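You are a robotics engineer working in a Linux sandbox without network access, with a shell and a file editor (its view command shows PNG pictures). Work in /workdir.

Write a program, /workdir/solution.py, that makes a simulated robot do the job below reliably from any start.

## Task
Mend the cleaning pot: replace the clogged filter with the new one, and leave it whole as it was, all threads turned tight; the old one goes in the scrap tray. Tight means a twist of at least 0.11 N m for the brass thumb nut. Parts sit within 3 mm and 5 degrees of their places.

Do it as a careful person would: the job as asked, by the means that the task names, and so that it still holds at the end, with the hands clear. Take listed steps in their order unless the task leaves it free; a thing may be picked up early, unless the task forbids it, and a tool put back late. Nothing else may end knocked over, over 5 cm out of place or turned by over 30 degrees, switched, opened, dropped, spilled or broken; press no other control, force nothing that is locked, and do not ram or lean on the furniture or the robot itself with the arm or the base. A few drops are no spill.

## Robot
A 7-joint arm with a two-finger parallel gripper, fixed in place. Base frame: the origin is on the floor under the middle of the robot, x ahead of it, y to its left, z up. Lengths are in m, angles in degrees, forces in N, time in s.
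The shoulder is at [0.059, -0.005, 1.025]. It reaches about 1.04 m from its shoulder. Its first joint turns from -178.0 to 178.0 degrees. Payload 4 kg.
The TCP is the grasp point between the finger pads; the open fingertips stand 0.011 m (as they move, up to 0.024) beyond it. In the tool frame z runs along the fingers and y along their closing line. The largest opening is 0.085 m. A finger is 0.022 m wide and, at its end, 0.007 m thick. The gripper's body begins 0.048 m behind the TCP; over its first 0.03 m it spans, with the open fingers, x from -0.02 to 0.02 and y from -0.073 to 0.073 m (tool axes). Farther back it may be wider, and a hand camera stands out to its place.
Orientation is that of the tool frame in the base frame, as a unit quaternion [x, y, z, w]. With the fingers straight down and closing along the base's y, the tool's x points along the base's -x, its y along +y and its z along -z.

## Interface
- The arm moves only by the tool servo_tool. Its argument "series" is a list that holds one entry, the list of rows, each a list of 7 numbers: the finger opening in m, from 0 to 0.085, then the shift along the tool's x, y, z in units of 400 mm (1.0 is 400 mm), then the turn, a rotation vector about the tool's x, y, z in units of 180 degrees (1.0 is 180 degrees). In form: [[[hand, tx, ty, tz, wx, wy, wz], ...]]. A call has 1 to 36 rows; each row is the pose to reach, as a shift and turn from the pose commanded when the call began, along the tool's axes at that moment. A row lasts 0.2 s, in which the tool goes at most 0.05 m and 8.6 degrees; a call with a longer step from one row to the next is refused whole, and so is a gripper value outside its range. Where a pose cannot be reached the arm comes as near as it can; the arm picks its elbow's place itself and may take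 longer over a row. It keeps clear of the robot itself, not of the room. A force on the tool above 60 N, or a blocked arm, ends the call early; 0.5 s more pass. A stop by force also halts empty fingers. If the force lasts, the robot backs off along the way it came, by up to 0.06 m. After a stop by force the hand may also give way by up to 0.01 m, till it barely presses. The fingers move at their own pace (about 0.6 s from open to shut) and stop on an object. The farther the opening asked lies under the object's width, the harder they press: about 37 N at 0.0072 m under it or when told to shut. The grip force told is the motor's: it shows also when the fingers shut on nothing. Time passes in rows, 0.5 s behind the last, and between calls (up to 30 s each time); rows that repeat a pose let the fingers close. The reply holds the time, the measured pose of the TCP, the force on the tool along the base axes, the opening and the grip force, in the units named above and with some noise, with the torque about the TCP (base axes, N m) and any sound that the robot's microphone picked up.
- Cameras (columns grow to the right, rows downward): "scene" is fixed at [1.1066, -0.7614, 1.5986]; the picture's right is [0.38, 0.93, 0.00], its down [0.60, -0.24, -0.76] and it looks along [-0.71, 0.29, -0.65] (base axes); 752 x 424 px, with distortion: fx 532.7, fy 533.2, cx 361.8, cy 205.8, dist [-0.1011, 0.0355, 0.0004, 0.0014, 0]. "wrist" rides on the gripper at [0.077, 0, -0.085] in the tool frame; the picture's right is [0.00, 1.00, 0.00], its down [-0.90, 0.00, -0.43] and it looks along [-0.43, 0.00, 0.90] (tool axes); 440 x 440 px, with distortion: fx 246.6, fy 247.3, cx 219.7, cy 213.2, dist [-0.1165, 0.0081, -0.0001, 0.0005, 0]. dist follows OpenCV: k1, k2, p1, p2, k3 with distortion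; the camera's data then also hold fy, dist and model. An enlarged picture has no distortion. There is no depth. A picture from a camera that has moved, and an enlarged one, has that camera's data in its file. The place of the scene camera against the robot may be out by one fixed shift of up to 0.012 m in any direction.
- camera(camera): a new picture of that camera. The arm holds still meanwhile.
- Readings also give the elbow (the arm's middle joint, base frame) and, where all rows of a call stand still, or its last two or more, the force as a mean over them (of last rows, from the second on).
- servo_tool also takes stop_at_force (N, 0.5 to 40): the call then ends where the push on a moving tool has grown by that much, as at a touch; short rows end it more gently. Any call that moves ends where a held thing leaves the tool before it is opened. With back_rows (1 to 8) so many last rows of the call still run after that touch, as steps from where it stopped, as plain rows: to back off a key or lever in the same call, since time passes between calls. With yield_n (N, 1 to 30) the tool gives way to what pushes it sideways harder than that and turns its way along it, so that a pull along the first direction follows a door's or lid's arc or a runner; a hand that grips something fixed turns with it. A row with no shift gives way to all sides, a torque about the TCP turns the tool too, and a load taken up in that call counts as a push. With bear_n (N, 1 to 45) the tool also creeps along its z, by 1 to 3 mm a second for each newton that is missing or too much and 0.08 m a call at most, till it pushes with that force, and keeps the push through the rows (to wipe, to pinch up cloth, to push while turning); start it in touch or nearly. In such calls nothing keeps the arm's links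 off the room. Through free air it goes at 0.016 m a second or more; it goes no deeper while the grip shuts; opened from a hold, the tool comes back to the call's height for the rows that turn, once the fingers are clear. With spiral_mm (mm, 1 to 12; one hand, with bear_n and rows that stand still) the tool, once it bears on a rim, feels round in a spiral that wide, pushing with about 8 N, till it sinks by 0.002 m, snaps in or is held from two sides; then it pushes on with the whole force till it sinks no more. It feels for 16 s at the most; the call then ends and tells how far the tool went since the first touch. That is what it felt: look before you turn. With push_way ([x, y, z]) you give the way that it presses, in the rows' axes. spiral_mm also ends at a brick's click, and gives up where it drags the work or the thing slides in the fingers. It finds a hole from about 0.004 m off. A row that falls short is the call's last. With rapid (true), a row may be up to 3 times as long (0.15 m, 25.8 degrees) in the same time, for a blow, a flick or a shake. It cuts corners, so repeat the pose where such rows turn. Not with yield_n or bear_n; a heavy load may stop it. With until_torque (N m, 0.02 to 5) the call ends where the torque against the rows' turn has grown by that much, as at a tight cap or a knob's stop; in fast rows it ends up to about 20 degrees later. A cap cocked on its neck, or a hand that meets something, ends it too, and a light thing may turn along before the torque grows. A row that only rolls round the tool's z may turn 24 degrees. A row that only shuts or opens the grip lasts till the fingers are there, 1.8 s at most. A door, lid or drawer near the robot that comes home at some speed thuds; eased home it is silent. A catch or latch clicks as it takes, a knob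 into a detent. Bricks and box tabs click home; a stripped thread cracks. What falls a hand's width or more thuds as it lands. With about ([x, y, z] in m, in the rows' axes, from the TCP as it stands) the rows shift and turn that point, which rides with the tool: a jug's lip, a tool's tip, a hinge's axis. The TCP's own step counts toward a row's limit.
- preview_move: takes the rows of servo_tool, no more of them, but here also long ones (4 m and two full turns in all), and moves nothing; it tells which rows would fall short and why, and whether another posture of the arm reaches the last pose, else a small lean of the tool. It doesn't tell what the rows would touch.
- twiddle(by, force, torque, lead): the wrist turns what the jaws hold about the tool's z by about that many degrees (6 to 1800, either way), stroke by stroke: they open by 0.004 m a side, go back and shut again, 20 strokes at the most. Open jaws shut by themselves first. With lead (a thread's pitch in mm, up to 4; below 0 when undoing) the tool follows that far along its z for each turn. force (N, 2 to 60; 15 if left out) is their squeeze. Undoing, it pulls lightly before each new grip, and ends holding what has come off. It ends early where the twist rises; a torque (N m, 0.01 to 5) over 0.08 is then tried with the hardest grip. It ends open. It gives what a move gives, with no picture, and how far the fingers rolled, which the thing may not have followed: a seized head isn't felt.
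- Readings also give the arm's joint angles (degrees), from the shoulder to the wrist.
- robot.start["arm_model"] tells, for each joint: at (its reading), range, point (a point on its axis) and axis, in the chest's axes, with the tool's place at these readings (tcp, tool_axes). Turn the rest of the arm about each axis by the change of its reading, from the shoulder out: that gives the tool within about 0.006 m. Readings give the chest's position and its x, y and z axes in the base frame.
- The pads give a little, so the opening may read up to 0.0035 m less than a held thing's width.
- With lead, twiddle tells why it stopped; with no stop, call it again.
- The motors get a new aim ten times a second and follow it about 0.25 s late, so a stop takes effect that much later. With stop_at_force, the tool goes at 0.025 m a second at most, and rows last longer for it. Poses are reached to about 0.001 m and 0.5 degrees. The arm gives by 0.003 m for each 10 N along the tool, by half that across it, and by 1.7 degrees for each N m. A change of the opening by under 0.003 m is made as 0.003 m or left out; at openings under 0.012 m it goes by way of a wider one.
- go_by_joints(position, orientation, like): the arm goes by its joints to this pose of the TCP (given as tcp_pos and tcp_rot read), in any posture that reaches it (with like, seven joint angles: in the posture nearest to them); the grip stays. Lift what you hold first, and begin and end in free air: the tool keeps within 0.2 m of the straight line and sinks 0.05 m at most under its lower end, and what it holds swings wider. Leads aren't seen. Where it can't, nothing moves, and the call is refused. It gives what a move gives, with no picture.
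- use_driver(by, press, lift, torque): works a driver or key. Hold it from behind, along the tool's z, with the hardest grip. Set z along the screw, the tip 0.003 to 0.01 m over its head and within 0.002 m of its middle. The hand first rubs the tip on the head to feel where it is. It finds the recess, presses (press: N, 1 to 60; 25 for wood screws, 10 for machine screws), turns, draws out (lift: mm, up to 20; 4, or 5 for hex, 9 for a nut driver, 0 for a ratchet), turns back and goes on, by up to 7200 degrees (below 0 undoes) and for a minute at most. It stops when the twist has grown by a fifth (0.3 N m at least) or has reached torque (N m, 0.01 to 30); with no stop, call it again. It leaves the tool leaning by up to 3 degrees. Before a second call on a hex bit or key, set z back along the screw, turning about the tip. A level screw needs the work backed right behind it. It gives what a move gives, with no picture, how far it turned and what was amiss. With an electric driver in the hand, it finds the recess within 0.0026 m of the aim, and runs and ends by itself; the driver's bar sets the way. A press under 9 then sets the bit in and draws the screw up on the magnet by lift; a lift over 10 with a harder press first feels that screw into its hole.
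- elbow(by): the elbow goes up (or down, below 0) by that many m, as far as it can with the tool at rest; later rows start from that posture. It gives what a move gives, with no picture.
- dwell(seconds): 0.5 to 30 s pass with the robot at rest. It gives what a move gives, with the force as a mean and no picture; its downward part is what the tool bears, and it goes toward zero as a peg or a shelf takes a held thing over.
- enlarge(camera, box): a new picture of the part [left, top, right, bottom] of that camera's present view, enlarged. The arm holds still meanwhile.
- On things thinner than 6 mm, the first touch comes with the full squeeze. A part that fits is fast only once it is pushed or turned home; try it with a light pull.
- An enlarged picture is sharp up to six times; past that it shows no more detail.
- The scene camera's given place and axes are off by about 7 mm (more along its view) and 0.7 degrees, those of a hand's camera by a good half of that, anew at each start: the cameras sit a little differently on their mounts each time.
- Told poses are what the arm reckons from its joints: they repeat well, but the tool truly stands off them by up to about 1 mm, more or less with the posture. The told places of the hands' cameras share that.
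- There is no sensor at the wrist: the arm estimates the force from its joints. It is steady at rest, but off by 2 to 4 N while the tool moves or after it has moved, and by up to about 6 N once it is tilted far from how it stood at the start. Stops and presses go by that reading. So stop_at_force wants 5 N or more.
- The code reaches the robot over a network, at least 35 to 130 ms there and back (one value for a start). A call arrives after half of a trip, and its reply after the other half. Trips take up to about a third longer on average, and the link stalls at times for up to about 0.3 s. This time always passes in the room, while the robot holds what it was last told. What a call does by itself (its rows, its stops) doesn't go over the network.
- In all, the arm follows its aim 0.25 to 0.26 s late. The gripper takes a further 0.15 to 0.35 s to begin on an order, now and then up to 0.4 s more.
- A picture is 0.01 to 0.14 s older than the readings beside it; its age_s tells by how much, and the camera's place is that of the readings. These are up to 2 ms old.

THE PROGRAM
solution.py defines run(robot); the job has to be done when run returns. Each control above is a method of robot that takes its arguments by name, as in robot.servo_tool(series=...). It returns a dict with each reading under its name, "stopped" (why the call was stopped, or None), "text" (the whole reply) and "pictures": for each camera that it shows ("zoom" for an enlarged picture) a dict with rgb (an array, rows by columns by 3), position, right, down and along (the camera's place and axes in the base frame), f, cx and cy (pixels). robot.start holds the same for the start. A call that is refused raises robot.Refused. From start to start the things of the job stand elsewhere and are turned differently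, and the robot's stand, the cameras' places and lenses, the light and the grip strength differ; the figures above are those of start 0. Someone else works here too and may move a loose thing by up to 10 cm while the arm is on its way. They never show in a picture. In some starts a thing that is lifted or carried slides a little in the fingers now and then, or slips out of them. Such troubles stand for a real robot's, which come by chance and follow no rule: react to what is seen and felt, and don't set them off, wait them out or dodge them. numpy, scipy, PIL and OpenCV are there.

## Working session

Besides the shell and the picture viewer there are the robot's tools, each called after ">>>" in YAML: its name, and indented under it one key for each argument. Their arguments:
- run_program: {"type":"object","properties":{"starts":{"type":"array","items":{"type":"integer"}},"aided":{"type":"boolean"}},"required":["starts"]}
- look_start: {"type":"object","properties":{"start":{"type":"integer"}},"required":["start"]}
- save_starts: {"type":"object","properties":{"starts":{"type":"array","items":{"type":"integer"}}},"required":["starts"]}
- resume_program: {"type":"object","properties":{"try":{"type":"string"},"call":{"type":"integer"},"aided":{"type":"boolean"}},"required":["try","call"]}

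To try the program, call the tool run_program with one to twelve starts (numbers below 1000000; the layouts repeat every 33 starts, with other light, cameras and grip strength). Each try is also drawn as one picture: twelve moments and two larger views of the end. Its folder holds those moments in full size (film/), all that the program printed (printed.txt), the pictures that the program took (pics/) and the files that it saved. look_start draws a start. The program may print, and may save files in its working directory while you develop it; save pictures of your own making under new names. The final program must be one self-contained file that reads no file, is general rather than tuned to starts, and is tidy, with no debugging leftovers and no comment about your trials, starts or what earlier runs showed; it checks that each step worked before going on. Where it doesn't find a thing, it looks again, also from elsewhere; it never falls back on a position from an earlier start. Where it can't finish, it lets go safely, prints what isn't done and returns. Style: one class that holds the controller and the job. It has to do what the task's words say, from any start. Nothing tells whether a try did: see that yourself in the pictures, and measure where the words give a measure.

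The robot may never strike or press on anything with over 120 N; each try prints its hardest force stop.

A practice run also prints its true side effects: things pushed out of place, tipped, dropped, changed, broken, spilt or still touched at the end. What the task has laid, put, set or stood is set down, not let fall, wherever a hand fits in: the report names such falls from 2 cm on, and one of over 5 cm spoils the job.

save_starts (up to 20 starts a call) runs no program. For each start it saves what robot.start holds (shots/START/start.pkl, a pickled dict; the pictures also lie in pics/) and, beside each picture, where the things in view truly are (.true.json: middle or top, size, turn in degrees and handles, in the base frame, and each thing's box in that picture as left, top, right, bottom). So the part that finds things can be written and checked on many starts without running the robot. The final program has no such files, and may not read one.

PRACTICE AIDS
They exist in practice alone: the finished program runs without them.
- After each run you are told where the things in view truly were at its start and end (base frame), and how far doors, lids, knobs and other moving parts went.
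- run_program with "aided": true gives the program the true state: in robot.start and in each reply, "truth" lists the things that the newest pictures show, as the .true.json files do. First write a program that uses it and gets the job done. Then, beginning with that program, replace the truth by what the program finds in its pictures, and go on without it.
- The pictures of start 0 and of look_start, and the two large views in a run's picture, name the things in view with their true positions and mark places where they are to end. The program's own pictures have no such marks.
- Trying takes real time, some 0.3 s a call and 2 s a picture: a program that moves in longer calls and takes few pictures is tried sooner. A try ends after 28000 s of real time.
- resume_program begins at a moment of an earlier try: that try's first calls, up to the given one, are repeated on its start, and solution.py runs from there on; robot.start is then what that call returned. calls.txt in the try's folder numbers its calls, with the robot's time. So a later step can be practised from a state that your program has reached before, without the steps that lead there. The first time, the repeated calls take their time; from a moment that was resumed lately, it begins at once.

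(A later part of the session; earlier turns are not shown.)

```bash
    def look(self, point, half, camera='wrist'):
        """An enlarged picture of what lies within half of the point, or None if that is out of view."""
        lens = self.lenses[camera]
        if camera == 'wrist':
            self.note(self.robot.dwell(seconds=0.5))
            lens = dict(lens, **{key: self.axes @ value for key, value in self.eye.items()})
            lens['position'] = lens['position'] + self.position
        middle, size = self.project(lens, point), np.array(lens['rgb'].shape[1::-1])
        if np.any(middle < 0) or np.any(middle > size):
            return None
        span = np.minimum(2 * half * self.scale(lens, point) * size / size[1], size)
        corner = np.clip(middle - span / 2, 0, size - span)
        box = [int(value) for value in (*corner, *(corner + span))]
        return dict(self.robot.enlarge(camera=camera, box=box)['pictures']['zoom'], camera=camera)

    def camera_pose(self, picture, mount=None):
        """The camera's place and axes, with the learnt error of the hand camera's mount taken out."""
        axes = np.column_stack([picture['right'], picture['down'], picture['along']])
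        if picture['camera'] == 'scene':
            return np.array(picture['position']), axes
        mount = self.mount if mount is None else mount
        return picture['position'] + axes @ mount[:3], axes @ Rotation.from_rotvec(mount[3:]).as_matrix()

    def project(self, picture, points, mount=None):
        eye, axes = self.camera_pose(picture, mount)
        rays = (points - eye) @ axes
        x, y = np.moveaxis(rays[..., :2] / np.maximum(rays[..., 2:], 1e-3), -1, 0)
        if 'dist' in picture:
            k1, k2, p1, p2, _ = picture['dist']
            r2 = np.minimum(x * x + y * y, 3.0)
            gain = 1 + k1 * r2 + k2 * r2 * r2
            x, y = (x * gain + 2 * p1 * x * y + p2 * (r2 + 2 * x * x),
                    y * gain + p1 * (r2 + 2 * y * y) + 2 * p2 * x * y)
        return np.stack([x * picture['f'] + picture['cx'], y * picture.get('fy', picture['f']) + picture['cy']], -1)

    def scale(self, picture, point):
        """Pixels to the metre at that point."""
        eye, axes = self.camera_pose(picture)
        return picture['f'] / ((point - eye) @ axes[:, 2])

    @staticmethod
    def tone(picture, name):
        """The picture as one channel in which a clear edge of that tone is a step of about 1."""
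        if name not in picture:
            red, green, blue = cv2.split(cv2.GaussianBlur(picture['rgb'].astype(np.float32), (0, 0), 0.8))
            if name == 'brass':
                picture[name] = np.clip((red - blue) / (red + blue + 20), 0, 0.6) / 0.08
            elif name == 'blue':
                picture[name] = np.clip((blue - red) / (red + blue + 20), 0, 0.5) / 0.06
            else:
                picture[name] = -np.log((red + green + blue) / 3 + 20) / (0.12 if name == 'dark' else 0.04)
        return picture[name]

    @staticmethod
    def sample(image, pixels):
        pixels = pixels.astype(np.float32)
        return cv2.remap(image, pixels[..., 0], pixels[..., 1], cv2.INTER_LINEAR, borderMode=cv2.BORDER_REPLICATE)

    # ------------------------------------------------------------------ the arm

    @property
    def position(self):
        return np.array(self.state['tcp_pos'])

    @property
    def axes(self):
        return Rotation.from_quat(self.state['tcp_rot']).as_matrix()

    def heading(self, position):
        return np.degrees(np.arctan2(position[1] - self.shoulder[1], position[0] - self.shoulder[0]))

    def frame(self, position, turn=0.0, pitch=0.0):
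        """Tool axes with the fingers down; at turn 0 the hand camera is on the side away from the shoulder."""
        turned = Rotation.from_euler('yz', [-pitch, self.heading(position) + turn], degrees=True)
        return turned.as_matrix() * [1, -1, -1]

    def attitude(self, position, axes):
        """The turn of these tool axes and the rotation vector of their lean, in degrees."""
        hinge = np.cross(-UP, axes[:, 2])
        lean = hinge / (np.linalg.norm(hinge) + 1e-12) * np.degrees(np.arccos(np.clip(-axes[2, 2], -1, 1)))
        side = Rotation.from_rotvec(-lean, degrees=True).apply(axes[:, 0])
        return (np.degrees(np.arctan2(side[1], side[0])) - self.heading(position) + 180) % 360 - 180, lean

    def reaches(self, position, axes):
        return np.linalg.norm(position - HAND_LENGTH * axes[..., 2] - self.shoulder, axis=-1) <= FOREARM

    def leaned_into_reach(self, position, axes):
        """The axes, with the fingers leaned outward as far as the arm needs to get there."""
        if self.reaches(position, axes):
            return axes
        hinge = self.frame(position)[:, 1]
        leaned = Rotation.from_rotvec(np.outer(np.arange(0, 90, 0.25), hinge), degrees=True).as_matrix() @ axes
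        if not self.reaches(position, leaned).any():
            raise RuntimeError('a place is out of reach')
        return leaned[self.reaches(position, leaned).argmax()]

    def note(self, reply):
        """Keep the readings, and notice when the held part has gone."""
        self.state = reply
        if self.held and ('left the tool' in (reply['stopped'] or '') or reply['opening'] < 0.008):
            part, self.held = self.held.part, None
            self.places[part] = self.on_table(self.position)
            self.state = self.robot.dwell(seconds=3)
            raise RuntimeError(f'the {part.name} slipped out of the fingers')

    def send(self, rows, **options):
        self.note(self.robot.servo_tool(series=[[[self.opening, *map(float, row)] for row in rows]], **options))

    def set_fingers(self, opening):
        if abs(opening - self.opening) > 0.003 or opening == 0:
            self.opening = opening
            self.send([[0.0] * 6] * 2)

    def move(self, position, axes=None, step=0.035, force=None, opening=None):
        """Go in a straight line, step at most in a row. With force, stop at a touch and tell whether it came."""
        start = self.position
        turn, lean = self.attitude(start, self.axes)
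        end_turn, end_lean = self.attitude(position, self.axes if axes is None else axes)
        wrist = self.state['joint angles'][6]
        turn = wrist + (turn - wrist + 180) % 360 - 180
        if axes is None:
            end_turn = turn + (end_turn - turn + 180) % 360 - 180

        def pose(share):
            point = start + share * (position - start)
            tilted = Rotation.from_rotvec(lean + share * (end_lean - lean), degrees=True).as_matrix()
            return point, self.leaned_into_reach(point, tilted @ self.frame(point, turn + share * (end_turn - turn)))

        shares = np.linspace(0, 1, 25)
        rotations = Rotation.from_matrix([pose(share)[1] for share in shares])
        turns = np.degrees((rotations[:-1].inv() * rotations[1:]).magnitude())
        effort = np.r_[0, np.cumsum(np.maximum(turns / 7.5, np.linalg.norm(position - start) / 24 / step) + 1e-6)]
        marks = np.linspace(0, effort[-1], int(np.ceil(effort[-1])) + 1)[1:]
        poses = [pose(share) for share in np.interp(marks, effort, shares)]
        self.opening = self.opening if opening is None else opening
        origin, basis = start, self.axes
        for first in range(0, len(poses), 22):
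            batch = poses[first:first + 22]
            self.send([[*(point - origin) @ basis / 0.4, *Rotation.from_matrix(basis.T @ frame).as_rotvec() / np.pi]
                       for point, frame in batch], **({'stop_at_force': force} if force else {}))
            if force and 'force' in (self.state['stopped'] or ''):
                return True
            origin, basis = batch[-1]
            if self.state['stopped'] or np.linalg.norm(self.position - origin) > 0.012:
                raise RuntimeError(f'the arm stopped short: {self.state["stopped"] or "out of reach"}')
        return False

    def settle(self, position, axes):
        """Nudge the tool until it reads as near to the position as the arm can hold it."""
        for attempt in range(7):
            error = position - self.position
            if np.linalg.norm(error[:2]) < (0.0004 if attempt < 3 else 0.0007) and abs(error[2]) < 0.001:
                return
            self.move(self.position + error * (1.0 if np.linalg.norm(error) > 0.002 else 0.7), axes, step=0.01)

    def rise(self):
        if self.position[2] < self.table + CRUISE - 0.01:
            self.move(np.array([*self.position[:2], self.table + CRUISE]))

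    def travel(self, position, axes, opening=None):
        """Go to over the position, high enough to clear the pot."""
        above = np.array([*position[:2], max(position[2], self.table + CRUISE)])
        self.rise()
        self.move(above, axes, step=0.025 if self.held else 0.04, opening=opening)

    def approach(self, position, axes, opening=None):
        """Come straight down on the position, feeling the last part of the way."""
        self.travel(position, axes, opening)
        if self.position[2] > position[2] + 0.05:
            self.move(position + 0.04 * UP, axes, step=0.025)
        if self.move(position, axes, step=0.005, force=9) and self.move(position, axes, step=0.002, force=7):
            if self.position[2] > position[2] + 0.003:
                raise RuntimeError('the hand met something on its way down')


def run(robot):
    PotMender(robot).mend()
E
cat > dev/tail.py <<'E'


# ======== dev
import pickle, sys, time, traceback
np.set_printoptions(suppress=True, precision=2, linewidth=200)
class Dev(PotMender):
    def __init__(self, robot):
        self.log = []; self.t0 = time.time(); self.n = 0
        super().__init__(robot)
    def p(self, *a): print('%6.1f' % self.state['clock'], *a)
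    def caller(self, k=2): return '<'.join(f.name for f in traceback.extract_stack()[-1 - k:-5 - k:-1] if f.name not in ('<lambda>', 'persist', 'mend', '<listcomp>'))
    def keep(self, pic, tag):
        if pic is not None:
            pic['id'] = len(self.log); self.log.append(dict(tag=tag, pic={k: v for k, v in pic.items() if k not in ('brass', 'blue', 'dark', 'any')}, fits=[], truth=self.robot.truth, mount=self.mount.copy(), table=self.table, pot=self.pot, tray=(self.tray, self.tray_turn), r={k: v for k, v in self.state.items() if k not in ('pictures', 'truth')}))
        return pic
    def snap(self, c): return self.keep(super().snap(c), 'snap ' + self.caller())
    def look(self, *a, **k): return self.keep(super().look(*a, **k), self.caller())
    def fit(self, picture, shape, guess, *a, **k):
        s = super().fit(picture, shape, guess, *a, **k); c = self.caller()
        if not c.startswith('recognise'):
            self.p('  fit', picture['id'], c, 'd', (s.base - guess) * 1000, 'q %.2f' % s.quality); self.mark(s, shape)
        return s
    def mark(self, s, shape):
        P = self.contour(s.picture, shape, s.base, s.axis)[1]
        self.log[s.picture['id']]['fits'].append((self.project(s.picture, s.base + P), s.pixels))
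    def recognise(self, picture, part, spot, reach, **k):
        s = super().recognise(picture, part, spot, reach)
        if picture is not None: self.log[picture['id']]['rec'] = (part.name, spot, reach)
        self.p('  recognise', picture and picture['id'], part.name, spot * 1000, s and (s.base * 1000, s.axis, 'q %.2f' % s.quality), self.true(part))
        if s: self.mark(s, part.outline)
        return s
    def true(self, part):
        for t in self.robot.truth or []:
            if t['name'].endswith(part.name) and 'centre' in t: return 'TRUE', t['centre'], t['yaw'], t['tilt']
        return ''
    def learn_mount(self, v):
        super().learn_mount(v); self.p('  mount', self.mount[:3] * 1000, np.degrees(self.mount[3:]), 'pot', self.pot * 1000)
    def twiddle(self, by, **k):
        r = super().twiddle(by, **k); self.p('  twiddle', by, k, r, self.state.get('fingers rolled'), self.state['tcp_pos'], 'j7', self.state['joint angles'][6], [(t['yaw'], t['tilt']) for t in self.robot.truth or [] if t['name'] == 'cleaning pot']); return r
    def send(self, rows, **o):
        try: super().send(rows, **o)
        finally:
            s = self.state
            if s['stopped'] or 'heard' in s['text'] or 'reach' in s['text']: self.p('  stop', self.caller(), s['tcp_pos'], s['force'], (s['stopped'] or '')[:60], [l for l in s['text'].split('\n') if 'heard' in l or 'reach' in l or 'went' in l])
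    def settle(self, position, axes):
        t = self.state['clock']; super().settle(position, axes); self.p('  settle', self.caller(), (position - self.position) * 1000, '%.1fs' % (self.state['clock'] - t))
    def take_note(self, part, base, axis):
        super().take_note(part, base, axis); self.p('  held', part.name, self.held.base * 1000, self.held.axis, self.state['opening'])
    def plan_grasp(self, part, seen):
        p, a = super().plan_grasp(part, seen); t, l = self.attitude(p, a); self.p('  plan', p * 1000, 'turn %.0f' % t, 'lean', l); return p, a
    def persist(self, name, step):
        self.p('STEP', name, 'real %.0f' % (time.time() - self.t0)); return super().persist(name, step)
class Spy:
    def __init__(self, robot): self.robot = robot; self.start = robot.start; self.Refused = robot.Refused; self.truth = robot.start.get('truth')
    def __getattr__(self, name):
        def call(**k):
            r = getattr(self.robot, name)(**k)
            if r.get('truth'): self.truth = r['truth']
            return r
        return call
def job(m): m.mend()
def run(robot):
    o = sys.stdout; sys.stdout = open('log.txt', 'w', buffering=1); m = Dev(Spy(robot))
    try: job(m)
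    except Exception: traceback.print_exc(file=sys.stdout)
    finally:
        sys.stdout = o; pickle.dump(m.log, open('log.pkl', 'wb'))
        for l in open('log.txt'):
            if l.startswith(('Setback', 'Not done', 'The pot', 'Traceback')): print(l.strip()[:150])
E
cat > dev/lib.py <<'E'
import pickle, time, sys, json, glob, types
from PIL import Image, ImageDraw
exec(open('/workdir/src/main.py').read())
np.set_printoptions(suppress=True, precision=2, linewidth=200)
def mk(i):
    s = pickle.load(open(f'/workdir/shots/{i}/start.pkl', 'rb'))
    return PotMender(types.SimpleNamespace(start=s, Refused=KeyError))
def truth(i): return {t['name']: np.array(t.get('centre', t.get('top'))) for t in json.load(open(f'/workdir/shots/{i}/pics/000_scene.true.json'))['things']}
def load(run):
    L = pickle.load(open(f'/workdir/runs/{run}/log.pkl', 'rb'))
    for e in L:
        e['pic'].setdefault('camera', 'scene' if e['pic']['rgb'].shape[1] == 752 else 'wrist')
        e['T'] = {t['name']: t for t in e['truth'] or []}
    return L
def dots(im, P, c):
    for u in P: cv2.circle(im, tuple(np.round(u).astype(int).tolist()), 1, c, -1)
def draw(v, s, shape, im=None):
    im = s.picture['rgb'].copy() if im is None else im
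    dots(im, v.project(s.picture, s.base + v.contour(s.picture, shape, s.base, s.axis)[1]), (255, 0, 0)); dots(im, s.pixels, (0, 255, 0))
    return im
def sheet(ims, cols, size=440, out='/workdir/pics/s.png', names=None):
    W = Image.new('RGB', (cols * size, (len(ims) + cols - 1) // cols * size))
    for j, a in enumerate(ims):
        im = Image.fromarray(a); k = size / max(im.size); im = im.resize((int(im.size[0] * k), int(im.size[1] * k)), Image.LANCZOS)
        if names: ImageDraw.Draw(im).text((3, 3), names[j], fill='red')
        W.paste(im, (j % cols * size, j // cols * size))
    W.save(out)
E
cat > dev/show.py <<'E'
from lib import *
cols, size, sel = int(sys.argv[1]), int(sys.argv[2]), sys.argv[3]; ims = []; names = []
for run in sys.argv[4:]:
    for j, e in enumerate(load(run.rstrip('/').split('/')[-1])):
        ok = sel == 'all' or any((s[0].isdigit() and int(s.split('-')[0]) <= j <= int(s.split('-')[-1])) or (not s[0].isdigit() and s in e['tag']) for s in sel.split(','))
        if ok:
            im = e['pic']['rgb'].copy()
            for a, b in e.get('fits', []): dots(im, a, (255, 0, 0)); dots(im, b, (0, 255, 0))
            ims.append(im); names.append(run.split('start')[-1] + ' #%d ' % j + e['tag'][:40])
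sheet(ims, cols, size, names=names)
E
cat > dev/t3.py <<'E'
from lib import *
ims = []
for i in range(33):
    m = mk(i); T = truth(i); pic = m.lenses['scene']; t0 = time.time(); e = lambda L, k: [int(np.linalg.norm(p[:2] - T[k][:2]) * 1000) if k in T else -1 for p in L]
    P = m.pot_spots(pic); m.pot = m.on_table(T['brass thumb nut'])
    cells = m.grid(m.pot, 0.5); sc = m.tray_score(pic, cells); bare = m.bare(pic, cells); score = sc[0] * m.blur(bare, 0.075, 0.1) ** 0.5 * m.in_range(cells)
    pk = m.peaks(score, 0.3, 2, 0.06); Y = [cells[k] for k in pk]
    m.tray = m.on_table(T.get('scrap tray', [0.15, -0.5])); m.tray_turn = sc[1][pk[0]] if pk else 0
    F = m.part_spots(pic, NEW, m.pot); m.places[NEW] = m.on_table(T['new filter']); m.held = Hold(NUT, 0, 0)
    S = m.parking_spots(pic)
    print(i, 'pot', e(P, 'brass thumb nut'), 'tray', e(Y, 'scrap tray'), [round(float(score[k]), 2) for k in pk], 'fil', e(F, 'new filter'), 'park', len(S), S and S[0][:2], '%.1fs' % (time.time() - t0))
    im = np.dstack([m.plan(pic, pic['rgb'][..., k].copy(), cells, 0)[0] for k in range(3)]); im[bare, 0] //= 2
    for k, s in enumerate(S): cv2.circle(im, tuple(((s[:2] - cells[0, 0]) / CELL).astype(int).tolist()), 6 if k else 10, (255, 0, 0), -1)
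    ims.append(im[::-1].copy())
sheet(ims, 7, 280)
E
cd dev && python t3.py
```

```text
0 pot [19] tray [19, 172] [0.66, 0.45] fil [18, 191, 266] park 8 [ 0.36 -0.47] 1.7s
1 pot [10] tray [13, 162] [0.58, 0.5] fil [19, 326, 318] park 8 [ 0.33 -0.58] 1.3s
2 pot [4, 327] tray [8, 283] [0.89, 0.45] fil [5, 390, 344] park 8 [ 0.27 -0.45] 1.3s
3 pot [15] tray [18, 197] [0.86, 0.48] fil [7, 338, 348] park 8 [ 0.29 -0.37] 1.2s
4 pot [3] tray [2, 243] [0.94, 0.46] fil [3, 379, 338] park 8 [ 0.22 -0.53] 1.2s
5 pot [11] tray [12, 120] [0.68, 0.43] fil [15, 408, 409] park 8 [ 0.25 -0.55] 1.3s
6 pot [5] tray [5, 162] [0.81, 0.43] fil [6, 374, 437] park 8 [ 0.31 -0.41] 1.3s
7 pot [12] tray [12, 141] [0.65, 0.52] fil [15, 547, 291] park 8 [ 0.3  -0.51] 1.4s
8 pot [6] tray [1, 159] [0.87, 0.42] fil [8, 321, 313] park 8 [ 0.3  -0.48] 1.2s
9 pot [19] tray [11, 202] [0.86, 0.51] fil [7, 456, 113] park 8 [ 0.18 -0.66] 1.2s
10 pot [23] tray [17, 282] [0.95, 0.44] fil [22, 91, 395] park 8 [ 0.46 -0.36] 1.3s
11 pot [5] tray [9, 182] [0.85, 0.43] fil [4, 651, 352] park 8 [ 0.27 -0.44] 1.2s
12 pot [4] tray [16, 162] [0.67, 0.42] fil [11, 546, 22] park 8 [ 0.31 -0.39] 1.4s
13 pot [3] tray [5, 211] [0.86, 0.48] fil [9, 346, 335] park 8 [ 0.33 -0.39] 1.1s
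14 pot [9] tray [10, 145] [0.67, 0.45] fil [9, 422, 324] park 8 [ 0.32 -0.39] 1.3s
15 pot [15] tray [9, 339] [0.9, 0.42] fil [19, 370, 332] park 8 [ 0.48 -0.38] 1.2s
16 pot [10] tray [0, 138] [0.91, 0.45] fil [10, 387, 339] park 8 [ 0.25 -0.35] 1.3s
17 pot [13] tray [5, 270] [0.95, 0.48] fil [17, 178, 340] park 8 [ 0.27 -0.4 ] 1.3s
18 pot [12] tray [21, 115] [0.7, 0.48] fil [11, 379, 351] park 8 [ 0.26 -0.56] 1.1s
19 pot [9] tray [5, 137] [0.69, 0.46] fil [14, 434, 670] park 8 [ 0.36 -0.46] 1.2s
20 pot [8] tray [2, 290] [0.8, 0.42] fil [14, 347, 336] park 8 [ 0.35 -0.45] 1.3s
21 pot [16] tray [29, 161] [0.62, 0.41] fil [9, 425, 444] park 8 [ 0.24 -0.41] 1.2s
22 pot [12] tray [26, 183] [0.82, 0.5] fil [11, 364, 314] park 8 [ 0.41 -0.53] 1.2s
23 pot [6] tray [-1, -1] [0.6, 0.48] fil [6, 366, 360] park 8 [ 0.32 -0.44] 1.5s
24 pot [2] tray [10, 195] [0.93, 0.5] fil [6, 349, 338] park 8 [ 0.25 -0.35] 1.2s
25 pot [7] tray [10, 290] [0.9, 0.46] fil [9, 105, 359] park 8 [ 0.31 -0.48] 1.3s
26 pot [9] tray [14, 202] [0.83, 0.56] fil [9, 506, 456] park 8 [ 0.27 -0.45] 1.4s
27 pot [27] tray [31, 188] [0.89, 0.47] fil [25, 178, 117] park 8 [ 0.19 -0.63] 1.3s
28 pot [6] tray [13, 148] [0.68, 0.44] fil [10, 360, 385] park 8 [ 0.36 -0.42] 1.3s
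29 pot [7] tray [4, 193] [0.95, 0.43] fil [9, 353, 333] park 8 [ 0.37 -0.52] 1.4s
30 pot [2] tray [5, 167] [0.75, 0.47] fil [2, 332, 389] park 8 [ 0.3 -0.6] 1.5s
31 pot [7] tray [16, 155] [0.81, 0.48] fil [14, 565, 563] park 8 [ 0.39 -0.43] 1.3s
32 pot [12] tray [12, 274] [0.89, 0.48] fil [17, 364, 296] park 8 [ 0.33 -0.44] 1.4s
```

View /workdir/pics/s.png

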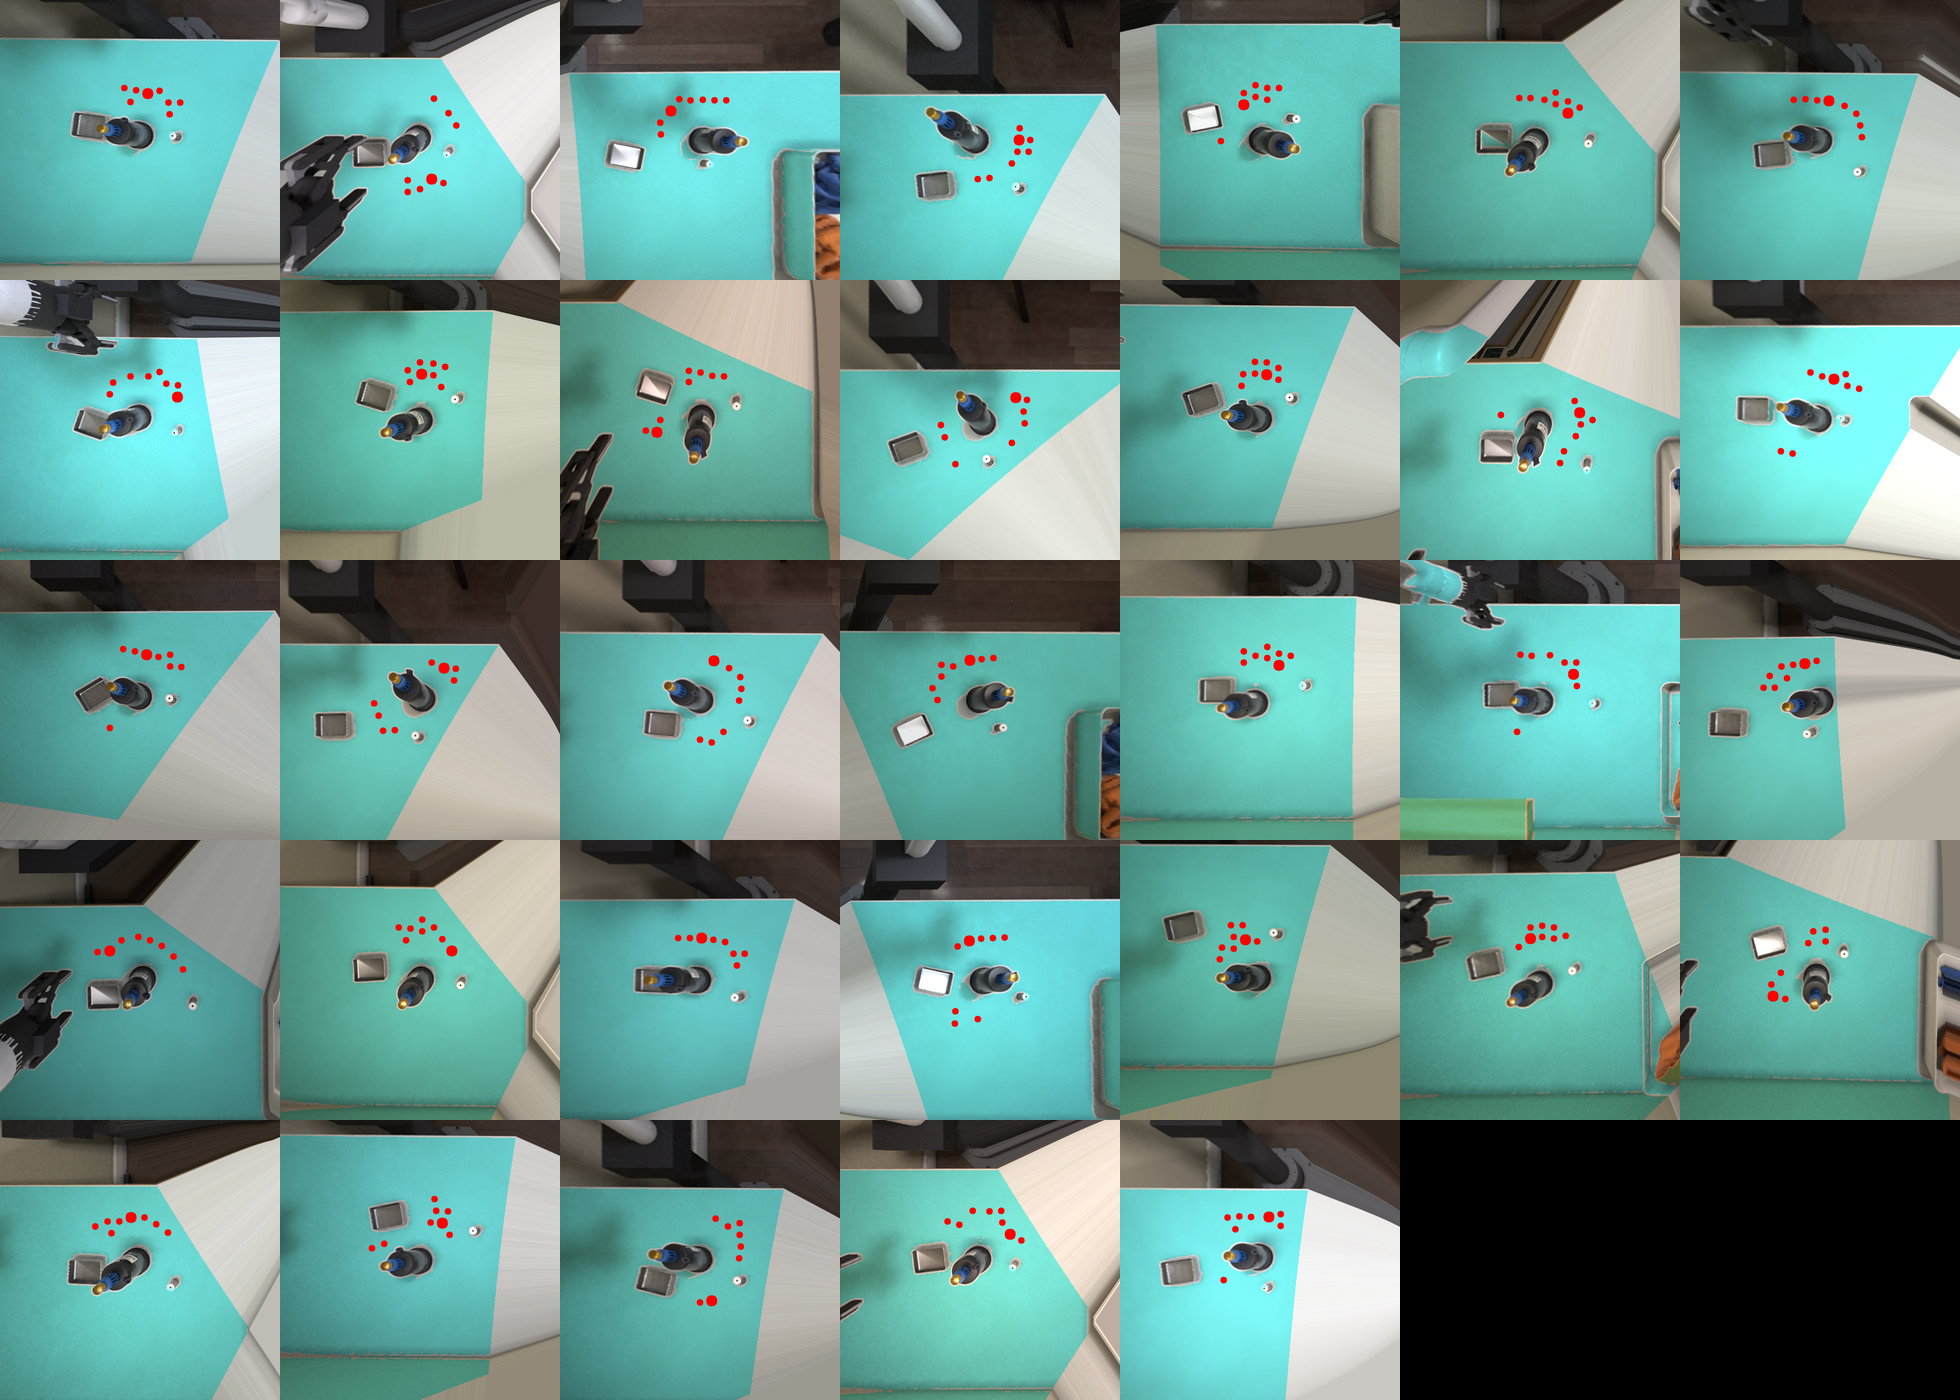

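```bash
cd /workdir && cat src/main.py dev/tail.py > solution.py && python -c "import ast;ast.parse(open('solution.py').read())"
```

```text
(no output)
```

>>> run_program:
  starts: [2,3,7,28]
  aided: true

```text
start 2: the program ran to its end; ended at 733 s after 260 calls; force stops 0; side effects: none; picture: runs/015_start2/film.png
truly, at the start (base frame, m): cleaning pot middle [0.374, -0.55, 0.803], turned -175.0 degrees; new filter middle [0.378, -0.633, 0.753], turned -79.0 degrees; blue filter guard middle [0.371, -0.55, 0.843], turned -175.0 degrees; brass thumb nut middle [0.371, -0.55, 0.866], turned -175.0 degrees; scrap tray top [0.093, -0.604, 0.744], turned 169.0 degrees
truly, at the end (base frame, m): cleaning pot middle [0.368, -0.551, 0.803], turned -8.0 degrees; new filter middle [0.372, -0.551, 0.841], turned -76.0 degrees; blue filter guard middle [0.371, -0.551, 0.843], turned -9.0 degrees; brass thumb nut middle [0.372, -0.551, 0.866], turned 12.0 degrees; clogged filter middle [0.087, -0.599, 0.757], turned -35.0 degrees; scrap tray top [0.093, -0.604, 0.744], turned 169.0 degrees; scrap tray middle [0.093, -0.604, 0.749], turned 169.0 degrees
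The pot is mended and the clogged filter lies in the scrap tray.

start 3: the program ran to its end; ended at 697 s after 257 calls; force stops 0; side effects: none; picture: runs/015_start3/film.png
truly, at the start (base frame, m): cleaning pot middle [0.156, -0.368, 0.803], turned 131.0 degrees; new filter middle [0.311, -0.539, 0.753], turned -97.0 degrees; blue filter guard middle [0.153, -0.366, 0.843], turned 131.0 degrees; brass thumb nut middle [0.153, -0.366, 0.866], turned 131.0 degrees; scrap tray top [0.021, -0.528, 0.744], turned -174.0 degrees; scrap tray middle [0.021, -0.528, 0.749], turned -174.0 degrees
truly, at the end (base frame, m): cleaning pot middle [0.156, -0.368, 0.803], turned 121.0 degrees; new filter middle [0.154, -0.365, 0.841], turned -118.0 degrees; blue filter guard middle [0.155, -0.365, 0.843], turned 121.0 degrees; brass thumb nut middle [0.154, -0.365, 0.866], turned 123.0 degrees; clogged filter middle [0.013, -0.524, 0.757], turned 115.0 degrees; scrap tray top [0.021, -0.528, 0.744], turned -174.0 degrees; scrap tray middle [0.021, -0.528, 0.749], turned -174.0 degrees
The pot is mended and the clogged filter lies in the scrap tray.

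start 7: the program ran to its end; ended at 873 s after 292 calls; force stops 0; side effects: none; picture: runs/015_start7/film.png
truly, at the start (base frame, m): cleaning pot middle [0.174, -0.594, 0.803], turned -159.0 degrees; new filter middle [0.317, -0.643, 0.753], turned -70.0 degrees; blue filter guard middle [0.17, -0.596, 0.843], turned -159.0 degrees; brass thumb nut middle [0.17, -0.596, 0.866], turned -159.0 degrees; clogged filter middle [0.17, -0.596, 0.841], turned -159.0 degrees; scrap tray top [0.01, -0.62, 0.744], turned 161.0 degrees
truly, at the end (base frame, m): cleaning pot middle [0.171, -0.598, 0.803], turned 17.0 degrees; new filter middle [0.174, -0.597, 0.841], turned -82.0 degrees; blue filter guard middle [0.174, -0.597, 0.843], turned 47.0 degrees; brass thumb nut middle [0.174, -0.597, 0.866], turned -119.0 degrees; clogged filter middle [0.013, -0.619, 0.757], turned 6.0 degrees; scrap tray top [0.01, -0.62, 0.744], turned 161.0 degrees; scrap tray middle [0.01, -0.62, 0.749], turned 161.0 degrees
The pot is mended and the clogged filter lies in the scrap tray.

start 28: the program ran to its end; ended at 754 s after 278 calls; force stops 0; side effects: none; picture: runs/015_start28/film.png
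truly, at the start (base frame, m): cleaning pot middle [0.391, -0.568, 0.803], turned 172.0 degrees; new filter middle [0.522, -0.644, 0.753], turned -122.0 degrees; blue filter guard middle [0.388, -0.568, 0.843], turned 172.0 degrees; brass thumb nut middle [0.388, -0.568, 0.866], turned 172.0 degrees; clogged filter middle [0.388, -0.568, 0.841], turned 172.0 degrees; scrap tray top [0.221, -0.597, 0.744], turned 177.0 degrees; scrap tray middle [0.221, -0.597, 0.749], turned 177.0 degrees
truly, at the end (base frame, m): cleaning pot middle [0.391, -0.568, 0.803], turned 172.0 degrees; new filter middle [0.388, -0.568, 0.841], turned -153.0 degrees; blue filter guard middle [0.388, -0.568, 0.843], turned 142.0 degrees; brass thumb nut middle [0.388, -0.568, 0.866], turned 147.0 degrees; clogged filter middle [0.215, -0.594, 0.757], turned 157.0 degrees; scrap tray top [0.221, -0.597, 0.744], turned 177.0 degrees; scrap tray middle [0.221, -0.597, 0.749], turned 177.0 degrees
Setback (fit the new filter): the new filter is no longer where it was
The pot is mended and the clogged filter lies in the scrap tray.
```

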